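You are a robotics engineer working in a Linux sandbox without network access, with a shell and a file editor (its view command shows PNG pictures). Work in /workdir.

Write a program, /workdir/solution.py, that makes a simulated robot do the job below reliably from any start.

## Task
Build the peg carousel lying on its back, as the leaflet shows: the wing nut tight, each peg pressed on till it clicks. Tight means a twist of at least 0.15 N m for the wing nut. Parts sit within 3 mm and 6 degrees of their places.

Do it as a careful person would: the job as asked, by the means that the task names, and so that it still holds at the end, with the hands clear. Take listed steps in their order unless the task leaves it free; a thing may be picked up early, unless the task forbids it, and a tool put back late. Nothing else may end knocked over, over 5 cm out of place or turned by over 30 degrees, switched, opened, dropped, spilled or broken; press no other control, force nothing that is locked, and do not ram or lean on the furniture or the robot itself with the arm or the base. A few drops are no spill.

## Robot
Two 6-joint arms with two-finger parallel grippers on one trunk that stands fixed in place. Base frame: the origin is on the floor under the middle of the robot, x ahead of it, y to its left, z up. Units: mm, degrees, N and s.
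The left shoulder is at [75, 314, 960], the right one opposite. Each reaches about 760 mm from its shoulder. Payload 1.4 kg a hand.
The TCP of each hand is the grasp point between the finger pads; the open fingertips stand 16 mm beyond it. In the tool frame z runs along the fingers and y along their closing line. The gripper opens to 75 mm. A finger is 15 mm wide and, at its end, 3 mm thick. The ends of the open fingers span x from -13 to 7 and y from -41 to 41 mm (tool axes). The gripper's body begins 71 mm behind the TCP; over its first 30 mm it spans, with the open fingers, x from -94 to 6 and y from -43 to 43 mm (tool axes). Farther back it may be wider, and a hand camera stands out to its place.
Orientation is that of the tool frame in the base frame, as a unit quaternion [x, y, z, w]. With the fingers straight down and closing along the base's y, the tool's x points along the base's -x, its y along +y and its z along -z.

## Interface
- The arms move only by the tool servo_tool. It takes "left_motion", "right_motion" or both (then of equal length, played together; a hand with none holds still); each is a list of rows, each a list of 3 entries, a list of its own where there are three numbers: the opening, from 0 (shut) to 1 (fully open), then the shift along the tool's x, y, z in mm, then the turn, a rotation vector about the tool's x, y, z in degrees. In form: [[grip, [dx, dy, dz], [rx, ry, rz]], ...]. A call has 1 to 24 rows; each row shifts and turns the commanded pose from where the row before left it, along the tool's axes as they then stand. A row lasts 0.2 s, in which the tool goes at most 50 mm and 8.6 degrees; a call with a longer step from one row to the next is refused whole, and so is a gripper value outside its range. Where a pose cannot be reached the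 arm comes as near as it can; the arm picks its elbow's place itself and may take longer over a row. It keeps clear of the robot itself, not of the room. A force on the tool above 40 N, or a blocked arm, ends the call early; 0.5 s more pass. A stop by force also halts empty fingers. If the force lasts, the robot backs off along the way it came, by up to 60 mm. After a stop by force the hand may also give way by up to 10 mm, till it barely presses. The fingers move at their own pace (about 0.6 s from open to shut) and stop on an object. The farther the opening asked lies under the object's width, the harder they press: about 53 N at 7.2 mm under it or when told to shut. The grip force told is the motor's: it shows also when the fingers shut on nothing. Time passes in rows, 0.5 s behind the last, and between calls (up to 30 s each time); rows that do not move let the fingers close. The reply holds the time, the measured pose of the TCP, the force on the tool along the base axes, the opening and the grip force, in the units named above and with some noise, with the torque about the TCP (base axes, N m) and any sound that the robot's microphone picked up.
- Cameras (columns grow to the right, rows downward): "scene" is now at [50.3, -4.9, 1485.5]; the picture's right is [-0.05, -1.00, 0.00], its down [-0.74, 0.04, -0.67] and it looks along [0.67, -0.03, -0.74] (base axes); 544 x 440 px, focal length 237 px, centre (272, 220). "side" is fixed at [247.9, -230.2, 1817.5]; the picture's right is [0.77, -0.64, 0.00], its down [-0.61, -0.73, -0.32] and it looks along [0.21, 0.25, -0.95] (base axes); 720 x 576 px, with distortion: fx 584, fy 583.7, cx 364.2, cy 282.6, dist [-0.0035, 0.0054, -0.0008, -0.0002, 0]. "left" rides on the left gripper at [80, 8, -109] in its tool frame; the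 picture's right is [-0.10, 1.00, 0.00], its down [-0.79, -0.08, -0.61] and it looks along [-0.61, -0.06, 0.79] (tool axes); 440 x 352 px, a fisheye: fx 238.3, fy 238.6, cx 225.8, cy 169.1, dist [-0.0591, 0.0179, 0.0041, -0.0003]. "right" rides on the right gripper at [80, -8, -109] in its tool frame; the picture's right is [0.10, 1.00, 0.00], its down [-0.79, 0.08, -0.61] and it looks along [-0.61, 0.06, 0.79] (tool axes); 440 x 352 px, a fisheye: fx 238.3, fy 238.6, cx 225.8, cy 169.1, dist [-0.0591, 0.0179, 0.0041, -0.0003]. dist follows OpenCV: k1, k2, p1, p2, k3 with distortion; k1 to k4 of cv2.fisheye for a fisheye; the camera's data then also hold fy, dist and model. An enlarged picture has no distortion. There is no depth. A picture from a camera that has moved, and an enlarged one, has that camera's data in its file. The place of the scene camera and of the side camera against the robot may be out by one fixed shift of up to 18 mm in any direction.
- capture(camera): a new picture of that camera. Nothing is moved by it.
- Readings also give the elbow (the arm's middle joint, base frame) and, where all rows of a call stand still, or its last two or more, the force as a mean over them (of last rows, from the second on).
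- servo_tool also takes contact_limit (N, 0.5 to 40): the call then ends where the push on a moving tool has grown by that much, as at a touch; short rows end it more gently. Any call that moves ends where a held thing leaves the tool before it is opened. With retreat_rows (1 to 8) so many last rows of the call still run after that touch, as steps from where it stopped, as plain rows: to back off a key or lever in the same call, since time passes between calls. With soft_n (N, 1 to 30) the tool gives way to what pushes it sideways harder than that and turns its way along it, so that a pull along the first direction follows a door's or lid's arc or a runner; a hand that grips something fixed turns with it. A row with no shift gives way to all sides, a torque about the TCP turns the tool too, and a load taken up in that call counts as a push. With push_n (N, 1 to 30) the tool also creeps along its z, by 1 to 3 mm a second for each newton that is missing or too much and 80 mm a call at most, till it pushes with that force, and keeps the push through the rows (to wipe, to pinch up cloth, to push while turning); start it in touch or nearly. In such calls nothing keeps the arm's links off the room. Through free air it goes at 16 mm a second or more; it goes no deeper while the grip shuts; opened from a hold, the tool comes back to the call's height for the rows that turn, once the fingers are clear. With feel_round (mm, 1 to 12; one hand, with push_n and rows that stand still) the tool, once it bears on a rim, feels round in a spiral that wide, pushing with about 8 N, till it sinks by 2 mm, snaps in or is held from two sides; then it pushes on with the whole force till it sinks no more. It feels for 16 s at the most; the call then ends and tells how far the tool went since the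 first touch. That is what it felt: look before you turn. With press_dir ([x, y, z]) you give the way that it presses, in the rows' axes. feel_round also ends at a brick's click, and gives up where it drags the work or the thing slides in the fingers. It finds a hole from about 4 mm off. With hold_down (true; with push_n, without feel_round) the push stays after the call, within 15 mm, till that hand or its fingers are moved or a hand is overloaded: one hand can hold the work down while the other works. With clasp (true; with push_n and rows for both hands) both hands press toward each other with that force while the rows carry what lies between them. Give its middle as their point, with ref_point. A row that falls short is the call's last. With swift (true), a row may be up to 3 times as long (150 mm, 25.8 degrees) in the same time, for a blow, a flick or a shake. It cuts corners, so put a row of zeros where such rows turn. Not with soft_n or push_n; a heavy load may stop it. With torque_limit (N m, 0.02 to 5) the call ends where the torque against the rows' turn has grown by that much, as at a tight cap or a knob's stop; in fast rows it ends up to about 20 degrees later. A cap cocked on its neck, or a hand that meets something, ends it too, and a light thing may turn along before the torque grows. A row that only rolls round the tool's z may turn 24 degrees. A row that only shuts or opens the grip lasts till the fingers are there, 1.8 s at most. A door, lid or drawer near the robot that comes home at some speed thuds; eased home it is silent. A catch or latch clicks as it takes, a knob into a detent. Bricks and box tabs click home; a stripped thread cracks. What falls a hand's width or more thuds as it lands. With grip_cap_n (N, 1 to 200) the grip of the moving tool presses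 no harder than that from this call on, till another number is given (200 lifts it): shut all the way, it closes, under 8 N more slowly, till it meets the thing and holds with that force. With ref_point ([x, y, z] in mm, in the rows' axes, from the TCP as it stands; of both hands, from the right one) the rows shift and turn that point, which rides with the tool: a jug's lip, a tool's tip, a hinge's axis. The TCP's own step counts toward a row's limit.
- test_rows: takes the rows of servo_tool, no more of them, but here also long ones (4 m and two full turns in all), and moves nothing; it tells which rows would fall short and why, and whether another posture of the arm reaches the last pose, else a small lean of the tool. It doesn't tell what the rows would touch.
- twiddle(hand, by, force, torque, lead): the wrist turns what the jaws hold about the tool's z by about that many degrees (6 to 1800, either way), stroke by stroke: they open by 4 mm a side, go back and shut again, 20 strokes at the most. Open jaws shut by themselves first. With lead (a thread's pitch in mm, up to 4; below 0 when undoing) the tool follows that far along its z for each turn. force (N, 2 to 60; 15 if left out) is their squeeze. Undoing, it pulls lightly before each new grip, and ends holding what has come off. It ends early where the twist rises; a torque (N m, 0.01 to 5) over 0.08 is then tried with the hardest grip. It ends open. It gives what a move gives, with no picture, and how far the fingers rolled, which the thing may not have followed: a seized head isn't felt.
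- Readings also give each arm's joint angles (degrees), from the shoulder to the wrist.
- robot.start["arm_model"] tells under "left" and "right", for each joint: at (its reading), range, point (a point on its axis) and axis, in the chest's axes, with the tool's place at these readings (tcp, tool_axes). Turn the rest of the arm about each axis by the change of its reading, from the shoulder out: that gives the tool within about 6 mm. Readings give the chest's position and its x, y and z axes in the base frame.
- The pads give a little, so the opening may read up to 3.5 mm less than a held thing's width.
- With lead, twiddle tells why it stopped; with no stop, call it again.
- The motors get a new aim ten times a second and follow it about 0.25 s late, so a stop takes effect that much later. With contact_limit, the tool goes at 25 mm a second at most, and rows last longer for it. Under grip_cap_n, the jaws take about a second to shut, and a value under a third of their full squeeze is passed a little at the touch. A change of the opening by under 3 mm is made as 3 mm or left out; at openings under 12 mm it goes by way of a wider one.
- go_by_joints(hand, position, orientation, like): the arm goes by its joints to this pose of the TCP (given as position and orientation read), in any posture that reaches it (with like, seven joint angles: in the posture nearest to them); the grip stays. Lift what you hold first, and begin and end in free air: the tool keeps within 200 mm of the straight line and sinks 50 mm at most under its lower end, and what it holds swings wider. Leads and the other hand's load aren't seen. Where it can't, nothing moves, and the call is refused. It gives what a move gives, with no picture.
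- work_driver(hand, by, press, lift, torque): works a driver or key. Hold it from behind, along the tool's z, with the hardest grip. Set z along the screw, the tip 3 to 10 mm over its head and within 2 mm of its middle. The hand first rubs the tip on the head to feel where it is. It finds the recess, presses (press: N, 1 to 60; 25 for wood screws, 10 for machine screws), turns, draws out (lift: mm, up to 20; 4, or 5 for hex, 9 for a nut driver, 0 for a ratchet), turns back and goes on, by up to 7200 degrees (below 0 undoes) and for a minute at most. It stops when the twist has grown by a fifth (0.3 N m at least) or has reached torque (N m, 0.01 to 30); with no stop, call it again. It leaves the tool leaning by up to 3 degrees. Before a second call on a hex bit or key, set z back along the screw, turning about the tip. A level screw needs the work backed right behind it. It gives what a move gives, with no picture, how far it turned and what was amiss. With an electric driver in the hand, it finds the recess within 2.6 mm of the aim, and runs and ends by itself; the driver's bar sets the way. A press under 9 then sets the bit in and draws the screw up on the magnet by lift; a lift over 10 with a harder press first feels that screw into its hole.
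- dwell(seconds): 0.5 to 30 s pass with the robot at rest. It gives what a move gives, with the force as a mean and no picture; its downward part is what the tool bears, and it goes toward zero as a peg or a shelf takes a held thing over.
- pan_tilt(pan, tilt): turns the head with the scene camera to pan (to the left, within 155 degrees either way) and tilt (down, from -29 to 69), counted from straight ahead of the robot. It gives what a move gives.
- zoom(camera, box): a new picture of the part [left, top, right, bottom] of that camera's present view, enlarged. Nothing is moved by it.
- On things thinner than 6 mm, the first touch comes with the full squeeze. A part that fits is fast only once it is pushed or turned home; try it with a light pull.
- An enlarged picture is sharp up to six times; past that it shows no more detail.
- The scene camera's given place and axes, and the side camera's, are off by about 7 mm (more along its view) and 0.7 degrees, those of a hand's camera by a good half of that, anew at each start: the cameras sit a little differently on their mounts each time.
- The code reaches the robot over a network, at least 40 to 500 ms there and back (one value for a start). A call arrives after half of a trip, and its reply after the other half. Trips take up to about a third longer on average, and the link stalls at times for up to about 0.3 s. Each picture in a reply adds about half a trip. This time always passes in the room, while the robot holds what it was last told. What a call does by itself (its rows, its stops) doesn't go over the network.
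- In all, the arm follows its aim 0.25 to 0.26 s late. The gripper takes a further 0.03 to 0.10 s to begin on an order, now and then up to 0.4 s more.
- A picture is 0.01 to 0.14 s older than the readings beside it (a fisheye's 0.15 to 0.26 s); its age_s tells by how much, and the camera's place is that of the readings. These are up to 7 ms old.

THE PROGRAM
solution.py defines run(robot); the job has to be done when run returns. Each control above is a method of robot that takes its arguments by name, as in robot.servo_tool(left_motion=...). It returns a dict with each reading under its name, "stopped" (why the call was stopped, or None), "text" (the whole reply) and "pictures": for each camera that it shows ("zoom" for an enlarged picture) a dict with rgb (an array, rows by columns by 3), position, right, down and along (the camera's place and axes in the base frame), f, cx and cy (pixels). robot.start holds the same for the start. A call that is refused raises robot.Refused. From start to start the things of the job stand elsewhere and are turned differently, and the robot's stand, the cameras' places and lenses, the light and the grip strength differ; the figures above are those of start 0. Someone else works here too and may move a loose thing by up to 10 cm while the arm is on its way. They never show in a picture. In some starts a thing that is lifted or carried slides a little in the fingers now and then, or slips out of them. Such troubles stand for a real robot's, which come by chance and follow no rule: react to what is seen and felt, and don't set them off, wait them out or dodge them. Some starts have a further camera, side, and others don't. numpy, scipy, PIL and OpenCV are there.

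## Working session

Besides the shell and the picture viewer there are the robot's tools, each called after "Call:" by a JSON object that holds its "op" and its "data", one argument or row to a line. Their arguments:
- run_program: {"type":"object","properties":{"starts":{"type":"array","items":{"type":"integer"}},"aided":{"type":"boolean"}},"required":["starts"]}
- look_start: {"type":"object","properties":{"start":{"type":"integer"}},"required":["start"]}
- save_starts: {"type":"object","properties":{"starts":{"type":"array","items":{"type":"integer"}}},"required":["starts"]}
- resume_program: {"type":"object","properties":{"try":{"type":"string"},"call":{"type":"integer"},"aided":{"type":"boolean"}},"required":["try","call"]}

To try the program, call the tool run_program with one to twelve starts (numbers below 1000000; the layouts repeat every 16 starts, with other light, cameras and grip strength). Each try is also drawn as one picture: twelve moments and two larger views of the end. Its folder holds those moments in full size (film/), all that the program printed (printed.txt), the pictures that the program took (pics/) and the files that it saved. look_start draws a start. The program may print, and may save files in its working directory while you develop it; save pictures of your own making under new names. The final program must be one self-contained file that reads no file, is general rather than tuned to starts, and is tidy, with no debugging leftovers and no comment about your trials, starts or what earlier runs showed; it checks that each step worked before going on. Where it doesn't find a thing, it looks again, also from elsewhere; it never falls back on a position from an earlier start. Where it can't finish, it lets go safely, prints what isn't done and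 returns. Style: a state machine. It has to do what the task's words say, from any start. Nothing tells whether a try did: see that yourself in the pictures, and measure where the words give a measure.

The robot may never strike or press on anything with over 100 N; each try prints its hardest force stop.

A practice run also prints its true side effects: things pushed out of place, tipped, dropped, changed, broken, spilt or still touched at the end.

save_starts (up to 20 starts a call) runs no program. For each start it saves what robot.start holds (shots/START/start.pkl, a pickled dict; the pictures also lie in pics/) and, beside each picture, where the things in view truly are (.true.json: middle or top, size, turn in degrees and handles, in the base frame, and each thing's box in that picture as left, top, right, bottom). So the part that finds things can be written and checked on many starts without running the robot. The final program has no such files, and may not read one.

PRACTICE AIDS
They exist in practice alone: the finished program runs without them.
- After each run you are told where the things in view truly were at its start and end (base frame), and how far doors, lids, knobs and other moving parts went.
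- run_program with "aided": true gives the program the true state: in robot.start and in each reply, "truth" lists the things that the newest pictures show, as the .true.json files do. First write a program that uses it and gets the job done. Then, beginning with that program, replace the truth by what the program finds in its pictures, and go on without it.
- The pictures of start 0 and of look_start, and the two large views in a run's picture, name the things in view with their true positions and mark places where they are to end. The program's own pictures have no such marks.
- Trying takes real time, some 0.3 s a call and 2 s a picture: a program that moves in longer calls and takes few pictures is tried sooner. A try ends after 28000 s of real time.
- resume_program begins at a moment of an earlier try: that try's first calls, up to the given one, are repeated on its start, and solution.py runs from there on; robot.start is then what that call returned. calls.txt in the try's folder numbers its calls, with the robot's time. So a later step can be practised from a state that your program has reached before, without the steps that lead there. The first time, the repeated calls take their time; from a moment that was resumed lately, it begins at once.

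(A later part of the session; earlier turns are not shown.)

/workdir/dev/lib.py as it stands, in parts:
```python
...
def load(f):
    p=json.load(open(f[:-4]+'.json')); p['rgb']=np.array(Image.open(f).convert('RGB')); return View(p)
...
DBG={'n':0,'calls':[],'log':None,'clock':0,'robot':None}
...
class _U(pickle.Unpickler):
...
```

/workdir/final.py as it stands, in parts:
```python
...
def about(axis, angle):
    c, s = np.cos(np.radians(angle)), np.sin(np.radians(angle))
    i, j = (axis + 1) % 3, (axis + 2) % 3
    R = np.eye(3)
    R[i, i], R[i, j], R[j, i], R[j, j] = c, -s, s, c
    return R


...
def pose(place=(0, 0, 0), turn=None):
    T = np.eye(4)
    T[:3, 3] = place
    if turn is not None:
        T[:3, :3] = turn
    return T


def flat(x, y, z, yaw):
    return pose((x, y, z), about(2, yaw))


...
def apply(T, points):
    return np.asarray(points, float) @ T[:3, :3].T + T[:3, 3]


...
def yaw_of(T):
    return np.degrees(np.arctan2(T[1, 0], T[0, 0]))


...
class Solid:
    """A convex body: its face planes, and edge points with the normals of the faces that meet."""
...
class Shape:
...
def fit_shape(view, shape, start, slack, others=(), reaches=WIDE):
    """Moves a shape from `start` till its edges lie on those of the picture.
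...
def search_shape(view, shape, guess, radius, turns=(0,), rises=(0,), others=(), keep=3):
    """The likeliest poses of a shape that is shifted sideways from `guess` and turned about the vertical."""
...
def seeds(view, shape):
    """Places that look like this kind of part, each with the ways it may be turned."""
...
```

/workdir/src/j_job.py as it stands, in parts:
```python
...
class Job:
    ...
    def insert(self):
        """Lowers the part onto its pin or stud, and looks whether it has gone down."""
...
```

```bash
cd /workdir && cat > /tmp/q5.py <<'E'
import sys,glob; sys.path.insert(0,'/workdir/dev')
from lib import *
import lib
np.set_printoptions(precision=2,suppress=True,linewidth=160)
for d in sorted(glob.glob('/workdir/runs/064_*')+glob.glob('/workdir/runs/060_*')):
    f=sorted(glob.glob(d+'/ck_*.pkl')); DBG['robot']=None
    job,name=lib._U(open(f[len(f)*9//10],'rb')).load()
    print(d[-8:],'L',job.hands['left'].band[:,1:5].ravel(),'R',job.hands['right'].band[:,1:5].ravel())
E
python /tmp/q5.py; grep -h -B3 "descent arm" runs/064_*/log.txt | cut -c1-130 | grep -v "^--" | grep -B1 descent | grep -v "^--" | tail -24
```

```text
start148 L [1.8  1.29 0.69 0.87 2.27 1.44 0.74 1.13] R [1.71 1.27 0.94 1.13 1.53 0.42 0.79 0.96]
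start150 L [1.69 1.56 0.96 0.9  1.7  0.63 1.01 1.19] R [2.08 0.79 1.24 0.64 1.37 0.56 0.69 0.95]
start153 L [2.56 0.24 1.32 0.86 1.68 0.91 0.18 0.83] R [1.8  1.52 0.93 0.92 1.57 0.72 0.64 0.99]
start180 L [1.45 1.49 1.32 1.08 1.67 0.39 0.66 1.04] R [1.66 1.49 0.9  0.9  1.43 0.78 0.86 1.09]
start185 L [2.53 0.61 0.55 0.81 2.02 0.8  1.02 0.9 ] R [2.18 0.8  0.48 1.01 1.73 0.8  0.93 1.18]
start186 L [1.96 0.8  1.   0.69 1.46 0.8  0.66 0.64] R [1.94 0.8  0.99 0.75 1.42 0.7  0.93 0.78]
start187 L [2.21 0.8  1.18 0.84 1.58 0.8  0.7  0.8 ] R [1.83 0.8  1.06 0.96 1.48 0.8  0.71 1.  ]
start190 L [1.97 0.48 0.91 0.87 1.51 0.88 0.89 0.77] R [1.66 0.8  1.17 0.93 1.39 0.74 0.9  0.9 ]
start196 L [1.81 1.46 0.95 1.   0.57 0.8  0.81 1.1 ] R [1.85 0.8  0.74 0.95 1.38 0.8  0.34 0.98]
start198 L [2.28 0.8  1.02 0.98 1.7  0.8  0.74 1.1 ] R [2.13 0.8  1.11 0.94 1.72 0.8  0.72 0.7 ]
[46]   steer [ 0.7 -1.4  0.8] -0.05 0.80 [-0.1  0.5 -0. ]
[47] descent arm 78.13 [ 1.6 -0.2 -1.3] [-0.2 -0.3 -0.2] [ 0.1  0.  -0.2  0.4 -0.5  0.1]
[76]   steer [ 1.  -0.4 -0.4] 0.06 0.54 [-0.3  0.1 -0. ]
[77] descent arm 60.91 [ 2.2 -2.   0.6] [ 0.5 -0.  -0.5] [ 0.   0.2 -0.1  0.4 -0.5  0. ]
[109]   steer [ 0.9 -1.7  1.7] -0.16 0.22 [-0.1  0.6 -0. ]
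[110] descent arm 35.67 [ 0.8 -0.  -1.6] [ 0.   0.3 -0.1] [-0.  -0.2  0.   0.1 -0.5 -0.1]
[136]   steer [2.6 0.4 2.1] -0.30 0.74 [-0.3 -0.4 -0. ]
[137] descent arm 88.97 [-0.3 -1.2  0.1] [0.2 0.5 0.4] [ 0.   0.  -0.1  0.3  0.3  0. ]
[197]   steer [ 1.8 -0.7  1.1] -0.07 0.68 [-0.4  0.2  0. ]
[198] descent arm 44.13 [ 1.5 -1.1 -0.6] [ 0.  -0.2 -0.3] [ 0.   0.  -0.1  0.5 -0.4  0.1]
[237]   steer [ 1.4 -0.2  0.8] -0.05 0.07 [-0.3 -0.   0. ]
[238] descent arm 14.17 [-1.2 -0.3 -0.9] [ 0.1 -0.2 -0. ] [-0.1 -0.3  0.4 -0.   0.1  0. ]
[51]   steer [ 1.1 -1.3  1.3] -0.14 0.23 [-0.2  0.4  0. ]
[52] descent arm 87.62 [ 1.4  0.7 -1.2] [-0.3  0.4  0.1] [ 0.1 -0.1 -0.1  0.1 -0.5  0.1]
[83]   steer [ 0.3 -1.3 -0.4] 0.08 0.12 [-0.2  0.4 -0. ]
[84] descent arm 71.65 [ 1.3 -1.1 -0.9] [ 0.3  0.5 -0. ] [-0.  -0.1  0.1  0.3 -0.6  0. ]
[117]   steer [ 2.3 -1.4  2.3] -0.26 0.04 [-0.4  0.4 -0. ]
[118] descent arm 52.56 [-1.4  2.8 -3.8] [-0.7  0.4  0.5] [-0.1 -0.6  0.1 -0.3 -0.5  0. ]
[154]   steer [ 1.4 -1.   2.4] -0.28 0.20 [-0.2  0.2  0. ]
[155] descent arm 28.69 [ 2.1 -6.5  3.8] [ 1.6  0.4 -0.4] [ 0.   0.7 -0.3  1.3 -0.2 -0.2]
[216]   steer [-0.2 -0.3  0.1] -0.01 0.31 [ 0.1  0.1 -0. ]
[217] descent arm 101.04 [ 2.5 -1.6 -0.8] [ 0.1  0.6 -0.4] [ 0.  -0.2  0.2  0.1 -0.9 -0.1]
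[273]   steer [ 1.9 -0.2  1.7] -0.14 0.55 [-0.4 -0.1  0. ]
[274] descent arm 38.06 [ 0.2 -0.9 -0.7] [ 0.1 -0.5 -0.4] [ 0.   0.  -0.2  0.5  0.1 -0. ]
```

```bash
cd /workdir && cat src/g_find.py src/b_shapes.py
```

```text
# ---------------------------------------------------------------------------------------------
# Finding things in a picture without knowing where they are
# ---------------------------------------------------------------------------------------------
WORK_AREA = ((130.0, 720.0), (-620.0, 620.0))
TRAY_HALF, TRAY_CORNER, TRAY_RIM = 132.5, 10.0, 12.0
CELL = 2.0


def plan_of(view, z, image):
    """A picture redrawn from above at height z: its values, where it has any, and the cells' places."""
    x, y = np.meshgrid(*(np.arange(low, high, CELL) for low, high in WORK_AREA), indexing="ij")
    places = np.dstack([x, y, np.full(x.shape, z)])
    pixels = view.project(places)
    steep = unit(view.camera[:3, 3] - places)[..., 2] > 0.6
    inside = view.contains(pixels, 2) & steep
    window = ndimage.find_objects(inside.astype(int))
    window = window[0] if window else (slice(0, 4), slice(0, 4))
    return view.sample(pixels[window], np.float32(image)), inside[window], places[window]


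def peaks(score, least, spacing, most):
    score = score.copy()
    rows, columns = np.indices(score.shape)
    for _ in range(most):
        best = np.unravel_index(score.argmax(), score.shape)
        if score[best] < least:
            return
        yield best
        score[np.hypot(rows - best[0], columns - best[1]) < spacing / CELL] = -np.inf


def find_rectangles(view, z, half, lighter, yaws, least, spacing, most):
    """Poses of rectangles at height z that are lighter, or else darker, than what is round them."""
    light, inside, places = plan_of(view, z, np.log(cv2.GaussianBlur(view.rgb.mean(2), (0, 0), 0.7) + 20))
    slopes = np.array(np.gradient(cv2.GaussianBlur(light, (0, 0), 0.8))) * inside
    slopes /= np.linalg.norm(slopes, axis=0) + 0.03
    reach = int(np.hypot(*half) / CELL) + 3
    offsets = np.dstack(np.mgrid[-reach:reach + 1, -reach:reach + 1]) * CELL
    scores = []
    for yaw in yaws:
        body = np.clip((half - np.abs(offsets @ about(2, yaw)[:2, :2])).min(2) / CELL + 0.5, 0, 1)
        outline = np.array(np.gradient(body))
        outline /= np.linalg.norm(outline, axis=0).sum() * (1 if lighter else -1)
        scores.append(sum(cv2.filter2D(np.float32(s), -1, np.float32(o), borderType=cv2.BORDER_CONSTANT)
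                          for s, o in zip(slopes, outline)))
    return [flat(*places[cell], yaws[np.argmax([s[cell] for s in scores])])
            for cell in peaks(np.max(scores, axis=0), least, spacing, most)]


def find_trays(view):
    """The trays' poses, each set midway between its sides, and how many times too large they look."""
    light = np.log(cv2.GaussianBlur(view.rgb.mean(2), (0, 0), 0.7) + 20)
    steps = np.arange(-36, 36, 0.5) + TRAY_HALF
    out, along = np.meshgrid(steps, np.arange(-100, 101, 4.0), indexing="ij")

    def brightening(side):
        height = TRAY_RIM * (apply(inv(side), view.camera[:3, 3])[0] < TRAY_HALF)
        points = apply(side, np.dstack([out, along, np.full(out.shape, height)]))
        profile = np.percentile(view.sample(view.project(points), light), 25, axis=1)
        return ndimage.gaussian_filter1d(profile, 3, order=1)

    trays, halves = [], []
    for T in find_rectangles(view, TABLE_Z, (TRAY_HALF, TRAY_HALF), False, np.arange(0, 90, 3), 0.2, 260, 2):
        for _ in range(2):
            score = np.add.outer(brightening(T), brightening(T @ flat(0, 0, 0, 180)))
            score[np.abs(np.add.outer(steps, steps) / 2 - TRAY_HALF) > 9] = -np.inf
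            ahead, behind = steps[list(np.unravel_index(score.argmax(), score.shape))]
            halves.append((ahead + behind) / 2)
            T = T @ flat((ahead - behind) / 2, 0, 0, 90)
        trays.append(T)
    return trays, np.mean(halves or TRAY_HALF) / TRAY_HALF


def find_table_edge(view):
    """How far ahead the light table top begins."""
    light, inside, places = plan_of(view, TABLE_Z, np.log(view.rgb.mean(2) + 20))
    middle = np.abs(places[0, :, 1]) < 160
    profile = np.median(light[:, middle], axis=1)
    level = np.percentile(profile[inside[:, middle].all(1) & (places[:, 0, 0] > 380)], 70)
    on_top = ndimage.binary_opening(ndimage.binary_closing(profile > level - 0.45, np.ones(2)), np.ones(30))
    return places[on_top.argmax(), 0, 0]


def colour_mask(view, colour):
    smooth = cv2.GaussianBlur(view.rgb, (0, 0), 0.8)
    lit = smooth[smooth.mean(2) >= np.median(smooth.mean(2))]
    smooth /= np.median(lit / (lit.mean(1, keepdims=True) + 1), axis=0)
    chroma = smooth - smooth.mean(2, keepdims=True)
    tint = chroma @ unit(CHROMA[colour])
    return (tint > 0.09 * (smooth.mean(2) + 40)) & (tint > 0.85 * np.linalg.norm(chroma, axis=2))


def seeds(view, shape):
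    """Places that look like this kind of part, each with the ways it may be turned."""
    if shape is ARM:
        bars = find_rectangles(view, TRAY_Z + ARM_TOP, (56.0, 7.0), True, np.arange(0, 180, 5), 0.2, 24, 9)
        return [(T[:3, 3], yaw_of(T) + np.array([0, 180])) for T in bars]
    size, least, most, yaws = {DISC: (12, 0.3, 4, [0]), NUT: (7, 0.2, 5, range(0, 180, 20)),
                               PEG: (10, 0.15, 9, range(0, 180, 30))}[shape]
    mask, inside, places = plan_of(view, TRAY_Z + shape.middle[2], colour_mask(view, shape.colour))
    density = np.subtract(*(cv2.GaussianBlur(mask, (0, 0), k * size / CELL) for k in (1, 3))) * inside
    tops = np.where(density >= ndimage.maximum_filter(density, 5), density, 0)
    return [(places[cell], yaws) for cell in peaks(tops, least, 2.5 * size, most)]


def spot_hub(view, shape):
    """The hub, found by its round plate, which the disc may cover, and its hook. None if it is not there."""
    teal, _, places = plan_of(view, TABLE_Z + 4, colour_mask(view, TEAL))
    plate = np.maximum(teal, plan_of(view, TABLE_Z + 4, colour_mask(view, YELLOW))[0])
    offsets = np.dstack(np.mgrid[-62:63, -62:63]) * CELL
    radius = np.linalg.norm(offsets, axis=2)

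    def contrast(image, inner, outer):
        kernel = np.float32(inner / inner.sum() - outer / outer.sum())
        return cv2.filter2D(image, -1, kernel, borderType=cv2.BORDER_CONSTANT)

    scores = []
    for yaw in range(0, 360, 5):
        wire = KDTree(apply(flat(0, 0, 0, yaw + HOOK_YAW), HOOK_WIRE)[:, :2]).query(offsets)[0]
        scores.append(contrast(teal, wire < 3, (6 < wire) & (wire < 11) & (radius > 48)))
    score = np.max(scores, axis=0) + contrast(plate, radius < 41, (47 < radius) & (radius < 60))
    for cell in peaks(score, 0.75, 30, 2):
        guess = flat(*places[cell][:2], TABLE_Z, 5 * np.argmax([s[cell] for s in scores]))
        fit = fit_shape(view, shape, guess, (8, 8, 3, 1.5, 1.5, 4), reaches=(8, 6, 4, 3, 2.5))
        trace("hub", score[cell], fit.share, fit.count, (inv(guess) @ fit.T)[:3, 3], rotvec(inv(guess) @ fit.T))  # dbg
        if fit.good(0.5):
            return upright(fit.T, TABLE_Z)
    return None


def spot(views, shape, wanted, floor_at, others=()):
    """The upright parts of one kind that the pictures show best, besides the `others`."""
    found = []
    for view, place, yaws in ((view, *seed) for view in views for seed in seeds(view, shape)):
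        sure = [fit for fit in found if fit.good(0.8)]
        if len(sure) >= wanted:
            break
        taken = [apply(T, shape.middle) for T in [fit.T for fit in sure] + [T for s, T in others if s is shape]]
        if any(np.linalg.norm((place - other)[:2]) < 20 for other in taken):
            continue
        guess = flat(place[0], place[1], floor_at(place), 0) @ pose(-shape.middle * (1, 1, 0))
        around = list(others) + [(shape, fit.T) for fit in sure]
        starts = search_shape(view, shape, guess, 14, yaws, others=around, keep=2)
        fits = [fit_shape(view, shape, T, (8, 8, 3, 1.5, 1.5, 20), around, NARROW) for T in starts]
        best = max(fits, key=lambda fit: fit.share, default=Fit(guess))
        if best.good(0.68) and all(np.linalg.norm((apply(best.T, shape.middle) - other)[:2]) > 14 for other in taken):
            found.append(best)
    chosen = []
    for fit in sorted(found, key=lambda fit: -fit.share):
        if all(np.linalg.norm(apply(fit.T, shape.middle) - apply(T, shape.middle)) > 14 for T in chosen):
            chosen.append(fit.T)
    trace("spot", shape.colour, sorted(round(float(fit.share), 2) for fit in found))  # dbg
    return chosen[:wanted]


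# ---------------------------------------------------------------------------------------------
# Shapes: each part is a set of convex solids, with points sampled along their edges
# ---------------------------------------------------------------------------------------------
NOTHING, TEAL, PINK, YELLOW, WHITE, BLACK, HIDDEN = range(7)
CHROMA = {TEAL: (-1.0, 0.55, 0.45), PINK: (0.85, -1.0, 0.15), YELLOW: (0.55, 0.45, -1.0)}


class Solid:
    """A convex body: its face planes, and edge points with the normals of the faces that meet."""

    def __init__(self, corners, colour, spacing=1.2):
        corners = np.asarray(corners, float)
        hull = ConvexHull(corners)
        self.colour = colour
        self.corners = corners[hull.vertices]
        self.planes = hull.equations[np.unique(hull.equations.round(3) + 0.0, axis=0,
                                               return_index=True)[1]]
        self.middle = (corners.max(0) + corners.min(0)) / 2
        self.radius = np.linalg.norm(corners - self.middle, axis=1).max()
        edges = []
        for face, (triangle, others) in enumerate(zip(hull.simplices, hull.neighbors)):
            for k, other in enumerate(others):
                n1, n2 = hull.equations[face, :3], hull.equations[other, :3]
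                if other < face or n1 @ n2 > 0.9995:
                    continue
                a, b = corners[np.delete(triangle, k)]
                count = max(1, int(np.linalg.norm(b - a) / spacing))
                for share in (np.arange(count) + 0.5) / count:
                    edges.append([a + share * (b - a), unit(b - a), n1, n2])
        self.edges = np.array(edges)


def ring(radius, z, at=(0, 0), sides=24):
    a = (np.arange(sides) + 0.5) * 2 * np.pi / sides
    radius = radius / np.cos(np.pi / sides) ** 0.8
    return np.c_[at[0] + radius * np.cos(a), at[1] + radius * np.sin(a), np.full(sides, z)]


def lathe(profile, colour, at=(0, 0), sides=24):
    return Solid(np.vstack([ring(r, z, at, sides) for r, z in profile]), colour)


def slab(outline, half, colour, spacing=1.2):
    """An outline in the x-z plane, drawn out to both sides along y."""
    return Solid([(x, y, z) for x, z in outline for y in (-half, half)], colour, spacing)


def rod(a, b, radius, colour):
    a, b = np.array(a, float), np.array(b, float)
    end = ring(radius, 0, sides=20) @ turn_onto(UP, b - a).T
    return Solid(np.vstack([a + end, b + end]), colour, 2.0)


def rim(radius, z, slope=0.0):
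    """The round edge of a hole in a light top face; its wall faces up by `slope`."""
    out = np.array([heading(a) for a in np.arange(28) * 360 / 28])
    return np.stack([out * radius + z * UP, np.cross(UP, out), np.tile(UP, (28, 1)), unit(slope * UP - out)], axis=1)


class Shape:
    def __init__(self, solids, rims=(), mute=()):
        """Solids listed in `mute` hide what is behind them, but their own edges are not used."""
        self.solids = list(solids) + list(mute)
        self.colour = solids[0].colour
        self.edges = np.vstack([s.edges for s in solids] + list(rims))
        self.is_rim = np.arange(len(self.edges)) >= sum(len(s.edges) for s in solids)
        self.corners = np.vstack([s.corners for s in solids])
        self.middle = (self.corners.max(0) + self.corners.min(0)) / 2
        self.box = np.array(list(itertools.product(*zip(self.corners.min(0), self.corners.max(0)))))
        self.outline = self.edges[np.linspace(0, len(self.edges) - 1, 70).astype(int), 0]

    def around(self, T, margin):
        """Points that span the posed shape and a margin round it."""
        points = apply(T, self.corners[::len(self.corners) // 150 + 1])
        return (points[:, None] + margin * np.vstack([np.eye(3), -np.eye(3)]) * (1, 1, 0.5)).reshape(-1, 3)

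    def distance(self, A, B):
        return np.linalg.norm(apply(A, self.box) - apply(B, self.box), axis=1).mean()

    def cast(self, origin, rays):
        """Distance, face normal and colour where each ray first meets the shape."""
        depth = np.full(len(rays), np.inf)
        normal = np.zeros((len(rays), 3))
        colour = np.full(len(rays), NOTHING)
        for solid in self.solids:
            to = solid.middle - origin
            near = np.flatnonzero(to @ to - (rays @ to) ** 2 < solid.radius ** 2)
            if not len(near):
                continue
            slope = rays[near] @ solid.planes[:, :3].T
            slope[np.abs(slope) < 1e-9] = 1e-9
            t = -(solid.planes[:, :3] @ origin + solid.planes[:, 3] + 0.02) / slope
            entries = np.where(slope < 0, t, -np.inf)
            enter = entries.max(1)
            hit = (enter < np.where(slope > 0, t, np.inf).min(1)) & (0 < enter) & (enter < depth[near])
            depth[near[hit]] = enter[hit]
            normal[near[hit]] = solid.planes[entries[hit].argmax(1), :3]
            colour[near[hit]] = solid.colour
        return depth, normal, colour


def cast_all(things, origin, rays):
    """Like Shape.cast, for a list of (shape, pose) pairs."""
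    depth = np.full(len(rays), np.inf)
    normal = np.zeros((len(rays), 3))
    colour = np.full(len(rays), NOTHING)
    for shape, T in things:
        d, n, c = shape.cast(apply(inv(T), origin), rays @ T[:3, :3])
        nearer = d < depth
        depth[nearer], normal[nearer], colour[nearer] = d[nearer], n[nearer] @ T[:3, :3].T, c[nearer]
    return depth, normal, colour


class Loaded(Shape):
    """A shape with other things riding on it, which hide parts of it."""

    def __init__(self, shape, riders):
        vars(self).update(vars(shape), bare=shape, things=[(shape, pose())] + list(riders))

    def cast(self, origin, rays):
        return cast_all(self.things, origin, rays)
```

```bash
cd /workdir && sed -n '/^class Fit/,$p' src/d_view.py; sed -n 1,60p dev/lib.py
```

```text
class Fit:
    """A fitted pose, with the number of edge points in view and the share that the picture has."""

    def __init__(self, T, count=0, share=0.0, spread=None):
        self.T, self.count, self.share = T, count, share
        self.spread = np.eye(6) * 1e4 if spread is None else spread

    def good(self, share=0.55, count=40):
        return self.share >= share and self.count >= count

    def merit(self):
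        return self.share * self.count / (self.count + 20)

    def surplus(self):
        """How many more edge points were found than missed."""
        return self.count * (2 * self.share - 1)


def fit_shape(view, shape, start, slack, others=(), reaches=WIDE):
    """Moves a shape from `start` till its edges lie on those of the picture.

    `slack` is how far it may stray: mm along, then degrees about, its own axes. A seventh unknown,
    `bleed`, is by how many pixels light areas spread into dark ones."""
    T = start.copy()
    stiffness = np.diag(np.r_[1 / np.square(slack), 4.0])
    for reach in reaches:
        edges = Edges(view, shape, T, others, reach > 6)
        if len(edges.point) < 12:
            return Fit(T)
        bright, bleed = edges.signed * np.sign(edges.weights.sum(1).round(3)), 0.0
        for _ in range(2):
            target, across, strength = edges.search(view, T, reach)
            for narrowing in (1.0, 0.7, 0.5, 0.5):
                local = apply(inv(view.camera) @ T, edges.point)
                pixel = view.f * local[:, :2] / local[:, 2:] + view.centre
                miss = ((target - pixel) * across).sum(1) - bleed * bright
                pull = np.c_[across, -(across * local[:, :2]).sum(1) / local[:, 2]] * view.f / local[:, 2:]
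                pull = pull @ view.camera[:3, :3].T @ T[:3, :3]
                J = np.c_[pull, np.radians(np.cross(edges.point, pull)), bright]
                weight = strength * np.clip(1 - (miss / (reach * narrowing * 1.3)) ** 2, 0, 1) ** 2
                weight = weight / (0.35 * reach) ** 2 * min(1.0, 150 / len(miss))
                off = inv(start) @ T
                H = J.T @ (J * weight[:, None]) + stiffness
                move = np.linalg.solve(H, J.T @ (weight * miss) - stiffness @ np.r_[off[:3, 3], rotvec(off), bleed])
                T, bleed = T @ pose(move[:3], rot(move[3:6])), bleed + move[6]
    found = (np.abs(miss) < 1.3) & (strength > 0.1)
    share = found.mean()
    eye = found[edges.point[:, 0] < ARM_EYE]
    if shape is ARM and len(eye) >= 15:  # An arm's long sides match wherever it lies along them; its eye does not.
        share = min(share, 1.3 * eye.mean())
    return Fit(T, len(found), share, np.linalg.inv(H)[:6, :6])


def search_shape(view, shape, guess, radius, turns=(0,), rises=(0,), others=(), keep=3):
    """The likeliest poses of a shape that is shifted sideways from `guess` and turned about the vertical."""
    middle = apply(guess, shape.middle)
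    scale = view.f / np.linalg.norm(middle - view.camera[:3, 3])
    blur = max(1.5 * scale, 1.2)
    smooth = cv2.GaussianBlur(view.rgb, (0, 0), blur)
    tone = smooth @ np.float32(CHROMA.get(shape.colour, (1 / 3, 1 / 3, 1 / 3)))
    slope = np.dstack(np.gradient(tone)[::-1]) * blur / (smooth.mean(2, keepdims=True) + 25)
    slope = np.float32(slope / (np.linalg.norm(slope, axis=2, keepdims=True) + 0.03))
    slope[[0, -1]] = slope[:, [0, -1]] = 0
    steps = np.arange(-radius, radius + 0.1, 2.0)
    grid = np.array([(x, y, 0) for x in steps for y in steps if np.hypot(x, y) <= radius + 0.1])
    found = []
    for turn, rise in itertools.product(turns, rises):
        T = pose(middle + rise * UP, rot(turn * UP)) @ pose(-middle) @ guess
        edges = Edges(view, shape, T, others, coarse=True, most=130)
        if len(edges.point) < 10:
            continue
        across = edges.locate(view, T)[2]
        sign = np.sign(edges.weights @ CHROMA.get(shape.colour, (1, 1, 1)))
        pixels = view.project(apply(T, edges.point) + grid[:, None])
        response = (view.sample(pixels, slope) * across).sum(2) * sign
        score = np.where(edges.signed, response, 0.7 * np.abs(response)).sum(1) / (len(sign) + 10)
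        for _ in range(keep):
            best = score.argmax()
            found.append((score[best], shifted(T, grid[best])))
            score[np.linalg.norm(grid - grid[best], axis=1) < 8] = -1
    chosen = []
    for score, T in sorted(found, key=lambda item: -item[0]):
        if len(chosen) < keep and all(shape.distance(T, other) > 6 for other in chosen):
            chosen.append(T)
    return chosen


def find_shape(view, shape, guess, radius, others=(), turns=(0,), slack=(10, 10, 10, 4, 4, 8)):
    """The best fit of a shape that is thought to stand within a radius of `guess`."""
    best = fit_shape(view, shape, guess, slack, others) if radius < 10 else Fit(guess)
    if best.good(0.7):
        return best
    starts = search_shape(view, shape, guess, max(radius, 4), turns, (-8, 0, 8) if radius > 20 else (0,), others)
    first, second = (WIDE, NARROW) if radius >= 10 else (NARROW, WIDE)
    for enough, reaches, turn in ((0.8, first, 0), (0.6, second, 0), (0.6, NARROW, -7), (0.6, NARROW, 7)):
        for start in starts if turn == 0 else [best.T @ flat(0, 0, 0, turn)]:
            if not best.good(enough):
                best = max(best, fit_shape(view, shape, start, slack, others, reaches), key=Fit.merit)
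    return best


import glob as _g
import pickle,json,time,os,sys,traceback
from PIL import Image
for _f in sorted(_g.glob('/workdir/src/[a-y]_*.py')): exec(compile(open(_f).read(),_f,'exec'))
np.set_printoptions(precision=1,suppress=True,linewidth=200,legacy='1.25')
def load(f):
    p=json.load(open(f[:-4]+'.json')); p['rgb']=np.array(Image.open(f).convert('RGB')); return View(p)
def draw(v,items,scale=1.5,others=()):
    im=cv2.resize(v.rgb,None,fx=scale,fy=scale,interpolation=cv2.INTER_CUBIC).clip(0,255).astype(np.uint8)
    for sh,T in items:
        e=Edges(v,sh,T,[o for o in list(items)+list(others) if o[1] is not T],most=300)
        if not len(e.point): continue
        px,t,a=e.locate(v,T); tg,_,s=e.search(v,T,3)
        ok=(np.linalg.norm(tg-px,axis=1)<1.3)&(s>0.1)
        for p,o in zip(px,ok):
            cv2.circle(im,tuple((((p+0.5)*scale-0.5)*16).astype(int)),10,(0,0,255) if o else (255,0,0),-1,cv2.LINE_AA,4)
    return im
def save(ims,f,cols=2):
    h=max(i.shape[0] for i in ims);w=max(i.shape[1] for i in ims)
    M=np.zeros((h*((len(ims)+cols-1)//cols),w*cols,3),np.uint8)
    for k,i in enumerate(ims): M[k//cols*h:k//cols*h+i.shape[0],k%cols*w:k%cols*w+i.shape[1]]=i
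    Image.fromarray(M).save(f)
DBG={'n':0,'calls':[],'log':None,'clock':0,'robot':None}
def trace(*a):
    s=' '.join(f'{x:.2f}' if isinstance(x,(float,np.floating)) else str(x) for x in a)
    if DBG['log'] is None: print(s); return
    DBG['log'].write(f"[{DBG['robot'].n}] {s}\n"); DBG['log'].flush()
def unload(L): return [(s2,T@T2) for s,T in L for s2,T2 in getattr(s,'things',[(s,np.eye(4))])]
def show(v,items,tag='',others=(),index=False):
    if DBG['log'] is None: return
    n=DBG['robot'].n
    pickle.dump(dict(pic=DBG['robot'].pics,camera=v.camera,screens=[T for s,T in v.screens],tag=tag,items=[(NAMES[id(getattr(s,'bare',s))],T) for s,T in items],others=[(NAMES[id(s)],T) for s,T in unload(others)+[x for i in items for x in unload([i])[1:]]],
        f=v.f,centre=v.centre,rgb=cv2.imencode('.png',v.rgb.astype(np.uint8))[1]),open(next(f for k in range(99) for f in [f'dbg_{n:04d}_{k}.pkl'] if not os.path.exists(f)),'wb'))
SHAPES=dict(hub=HUB,arm=ARM,disc=DISC,nut=NUT,peg=PEG); NAMES={id(v):k for k,v in SHAPES.items()}
def unshow(f):
    d=pickle.load(open(f,'rb')); C=d['camera']
    v=View(dict(rgb=cv2.imdecode(d['rgb'],1),f=d['f'],cx=d['centre'][0]+0.5,cy=d['centre'][1]+0.5,position=C[:3,3],right=C[:3,0],down=C[:3,1],along=C[:3,2]))
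    v.screens=list(zip([PALM,FINGERS[-1],FINGERS[1]],d['screens']))
    return v,[(SHAPES[n],T) for n,T in d['items']],[(SHAPES[n],T) for n,T in d['others']],d['tag']
def log_call(h):
    r=h.reply
    DBG['calls'].append((DBG['robot'].n,h.side,h.joints,h.nominal.inverse(h.aim),np.array(r.get(h.side+'_mean force',h.force)),np.array(r[h.side+'_torque']),h.width,h.chain.zero))
    extra={k:v for k,v in r.items() if not k.startswith(('left','right','chest','head','clock','text','pictures','truth','stops so','stopped'))}
    known=('left','right','chest','head','clock','stops so')
    lines=[l for l in r['text'].split('\n') if not l.startswith(known)]
    if lines or extra: trace('   !!',lines,extra)
class Spy:
    def __init__(s,robot):
        s.r=robot; s.n=0; s.pics=0; s.Refused=robot.Refused; s.start=dict(robot.start)
        if 'arm_model' not in s.start or 'left' not in s.start.get('pictures',{}):
            s.start['arm_model']=pickle.load(open('/workdir/shots/0/start.pkl','rb'))['arm_model']
            s.start['pictures']={c:robot.capture(camera=c)['pictures'][c] for c in ('left','right','scene')}; s.n=3
    def __getattr__(s,k):
        def f(**kw):
            s.n+=1; r=getattr(s.r,k)(**kw)
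            if r.get('truth'): DBG['truth']=r['truth']
            return r
        return f
def debug_run(robot,fn):
    DBG['robot']=Spy(robot); DBG['log']=open('log.txt','w'); t=time.time()
```

```bash
cd /workdir && cat > /tmp/t_fall.py <<'E'
import sys,glob; sys.path.insert(0,'/workdir/dev')
from lib import *
def fallen_shape(side):
    return Shape([Solid(apply(pose((0, 0, 7), about(0, 90 * side)), solid.corners), WHITE) for solid in ARM.solids])
SH=[ARM,fallen_shape(1),fallen_shape(-1)]
def test(f):
    view=load(f); out=[]
    for place,yaws in seeds(view,ARM):
        if place[1]<100: continue
        r=[]
        for shape in SH:
            guess = flat(place[0], place[1], TRAY_Z, 0) @ pose(-shape.middle * (1, 1, 0))
            starts = search_shape(view, shape, guess, 14, yaws, keep=2)
            fits = [fit_shape(view, shape, T, (8, 8, 3, 1.5, 1.5, 20), (), NARROW) for T in starts]
            b=max(fits, key=lambda fit: fit.share, default=Fit(guess)); r.append((b.share,b.count,yaw_of(b.T)))
        if max(x[0] for x in r)>0.55: print('  ',place[:2],' | '.join('%.2f %d %4.0f'%x for x in r))
for run in sys.argv[1:]:
    sc=sorted(glob.glob(f'/workdir/runs/{run}/pics/*_scene.png'),key=lambda f:int(os.path.basename(f).split('_')[0]))
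    for s in sc[2:][-4:] if '205' not in run else sc[2:7]:
        n=int(os.path.basename(s).split('_')[0])+3; f=f'/workdir/runs/{run}/pics/{n:03d}_zoom.png'; print(run,n); t=time.time(); test(f)
E
python /tmp/t_fall.py 065_start205 061_start198 053_start180
```

```text
065_start205 71
   [540. 334.] 0.97 261  -93 | 0.68 314   87 | 0.71 311   87
   [496. 336.] 0.99 258  -93 | 0.70 311   87 | 0.72 310   87
   [366. 340.] 0.97 259  -93 | 0.79 292   87 | 0.83 286  -93
   [454. 332.] 0.76 256  -95 | 0.78 305  -94 | 0.92 292  -94
   [322. 342.] 0.98 260  -93 | 0.78 291   87 | 0.86 304  -92
   [408. 392.] 0.98 261  -93 | 0.74 291   87 | 0.88 294  -92
   [540. 310.] 0.74 263  -92 | 0.63 313   88 | 0.65 313   88
   [406. 368.] 0.74 256  -92 | 0.75 291   87 | 0.68 285  -92
   [322. 318.] 0.74 254  -92 | 0.78 291   87 | 0.70 291  -92
065_start205 189
   [540. 334.] 0.97 260  -93 | 0.66 315   87 | 0.73 312   87
   [408. 392.] 0.98 261  -93 | 0.80 291   87 | 0.82 294  -92
   [458. 334.] 0.75 255  -96 | 0.77 304  -95 | 0.93 295  -95
   [322. 342.] 0.97 260  -93 | 0.78 291   88 | 0.81 293  -93
   [396. 106.] 0.99 232   62 | 0.73 289   62 | 0.76 288 -118
   [540. 310.] 0.74 260  -93 | 0.64 332   88 | 0.70 301  -94
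   [406. 368.] 0.76 263  -94 | 0.73 291   88 | 0.73 284  -92
   [322. 318.] 0.74 254  -92 | 0.67 290   88 | 0.67 293  -93
065_start205 420
   [464. 332.] 0.74 256  -96 | 0.71 305  -94 | 0.91 293  -94
   [466. 356.] 0.56 242   86 | 0.61 305  -94 | 0.91 296  -94
   [462. 308.] 0.58 256  -94 | 0.63 311   86 | 0.63 308   87
065_start205 457
   [464. 334.] 0.72 256  -96 | 0.74 305  -95 | 0.91 288  -95
   [288. 118.] 0.95 253  154 | 0.74 302  -26 | 0.72 302  154
   [350. 156.] 0.98 243   87 | 0.73 309   88 | 0.78 303  -92
   [410. 120.] 1.00 233   27 | 0.76 297   28 | 0.76 295 -153
   [468. 358.] 0.60 242   86 | 0.61 305  -94 | 0.91 294  -95
   [350. 180.] 0.73 244   88 | 0.67 309   88 | 0.64 304  -92
   [266. 130.] 0.55 237  -26 | 0.68 306  -26 | 0.66 305  154
065_start205 491
   [466. 334.] 0.76 256  -95 | 0.77 305  -94 | 0.94 293  -95
   [468. 358.] 0.53 242   86 | 0.65 305  -94 | 0.93 295  -95
   [464. 310.] 0.62 249   87 | 0.63 313   86 | 0.62 305   86
   [470. 382.] 0.56 242   86 | 0.50 302   86 | 0.49 286  -95
061_start198 475
   [578. 202.] 0.77 330  -92 | 0.70 400  -91 | 0.88 385  -92
   [578. 226.] 0.77 331  -92 | 0.57 393   89 | 0.58 391   89
   [576. 178.] 0.76 324   89 | 0.62 382   90 | 0.63 393   89
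   [232. 268.] 0.68 238   54 | 0.55 286   53 | 0.54 280   53
   [264. 128.] 0.60 252  -90 | 0.60 310  -90 | 0.62 298   90
   [240. 382.] 0.57 322    0 | 0.59 355  180 | 0.59 340    0
   [254. 300.] 0.43 268 -128 | 0.60 280 -125 | 0.59 289   53
061_start198 514
   [580. 202.] 0.80 328  -95 | 0.71 399  -94 | 0.92 385  -94
   [582. 226.] 0.48 330  -94 | 0.60 394   86 | 0.91 386  -94
   [578. 178.] 0.63 329  -94 | 0.66 381   87 | 0.59 391   86
   [232. 268.] 0.62 239   55 | 0.59 280 -126 | 0.56 285   54
   [264. 128.] 0.61 252  -90 | 0.64 309  -90 | 0.63 299   90
   [240. 382.] 0.47 321 -180 | 0.56 366 -180 | 0.58 368   -0
   [246. 288.] 0.60 268 -127 | 0.62 280 -126 | 0.59 282 -128
   [260. 308.] 0.51 269 -127 | 0.59 292   53 | 0.66 291   53
061_start198 565
   [582. 202.] 0.80 328  -97 | 0.74 399  -96 | 0.92 382  -96
   [584. 226.] 0.63 321   85 | 0.68 393   85 | 0.65 394   85
   [580. 178.] 0.75 322   86 | 0.70 381   86 | 0.71 392   85
   [232. 268.] 0.57 269 -126 | 0.61 282 -125 | 0.60 281   54
   [264. 128.] 0.63 238   90 | 0.62 310  -90 | 0.60 301   90
   [242. 382.] 0.56 333  180 | 0.59 378  180 | 0.60 328   -0
   [246. 288.] 0.55 243   52 | 0.67 281 -125 | 0.63 283 -128
   [260. 308.] 0.38 268 -127 | 0.59 292   53 | 0.62 290   53
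061_start198 599
   [584. 200.] 0.79 281 -100 | 0.74 362 -100 | 0.91 317 -100
   [590. 224.] 0.65 316   81 | 0.63 319   80 | 0.74 353  -99
   [582. 176.] 0.63 319   81 | 0.68 395   81 | 0.71 392   83
   [232. 268.] 0.57 269 -126 | 0.56 278 -125 | 0.54 285   54
   [264. 128.] 0.62 253  -90 | 0.62 309  -90 | 0.57 298   90
   [242. 382.] 0.51 327  180 | 0.56 379  180 | 0.63 344    0
   [262. 310.] 0.45 268 -127 | 0.57 296 -127 | 0.59 290   53
   [246. 288.] 0.56 268 -128 | 0.59 281 -125 | 0.58 290   53
053_start180 380
   [634. 234.] 0.60 325   89 | 0.87 399  -91 | 0.70 393   89
   [632. 258.] 0.49 332  -90 | 0.87 399  -91 | 0.64 378  -90
   [634. 210.] 0.45 324   90 | 0.57 378   91 | 0.65 393   91
   [634. 186.] 0.36 325   90 | 0.58 400  -91 | 0.57 378  -89
   [632. 282.] 0.58 324   92 | 0.55 390   92 | 0.53 393   92
   [236. 294.] 0.57 238   57 | 0.57 292 -123 | 0.53 286   57
053_start180 511
   [564. 232.] 0.55 323   90 | 0.90 399  -90 | 0.71 384  -89
   [562. 256.] 0.52 324   90 | 0.91 399  -90 | 0.67 387  -88
   [564. 208.] 0.76 330  -88 | 0.55 386   92 | 0.58 389  -88
   [262. 336.] 0.28 237   57 | 0.50 307   55 | 0.57 292 -125
   [250. 404.] 0.59 264   -0 | 0.55 272 -180 | 0.58 259 -180
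   [562. 280.] 0.61 324   92 | 0.52 399  -89 | 0.50 394   92
   [270. 154.] 0.61 238   90 | 0.58 310  -90 | 0.57 301   91
053_start180 543
   [564. 232.] 0.55 330  -87 | 0.87 399  -88 | 0.70 384  -88
   [192. 446.] 0.65 237   91 | 0.79 272  -90 | 0.75 253   90
   [194. 412.] 0.52 235   91 | 0.74 274  -90 | 0.76 252   90
   [194. 354.] 0.52 230   91 | 0.84 240   91 | 0.75 247  -89
   [194. 386.] 0.54 233   91 | 0.77 264  -89 | 0.80 242   91
   [192. 472.] 0.78 238   91 | 0.74 239   91 | 0.73 261  -89
   [562. 256.] 0.50 330  -87 | 0.63 391   94 | 0.66 387  -87
   [564. 208.] 0.72 330  -87 | 0.64 399  -87 | 0.60 393   94
   [192. 496.] 0.52 238   91 | 0.74 238   91 | 0.61 260  -89
053_start180 558
   [564. 232.] 0.56 330  -87 | 0.89 398  -88 | 0.72 383  -88
   [562. 256.] 0.66 323   93 | 0.67 390   93 | 0.67 390  -87
   [564. 208.] 0.76 330  -86 | 0.63 399  -87 | 0.64 392   93
   [262. 336.] 0.17 237   57 | 0.56 307   55 | 0.56 293 -125
   [250. 404.] 0.50 322    0 | 0.57 339 -179 | 0.54 386   -0
   [268. 194.] 0.65 252  -90 | 0.64 310  -90 | 0.61 300   91
   [270. 152.] 0.63 239   91 | 0.59 309  -89 | 0.56 301   91
```

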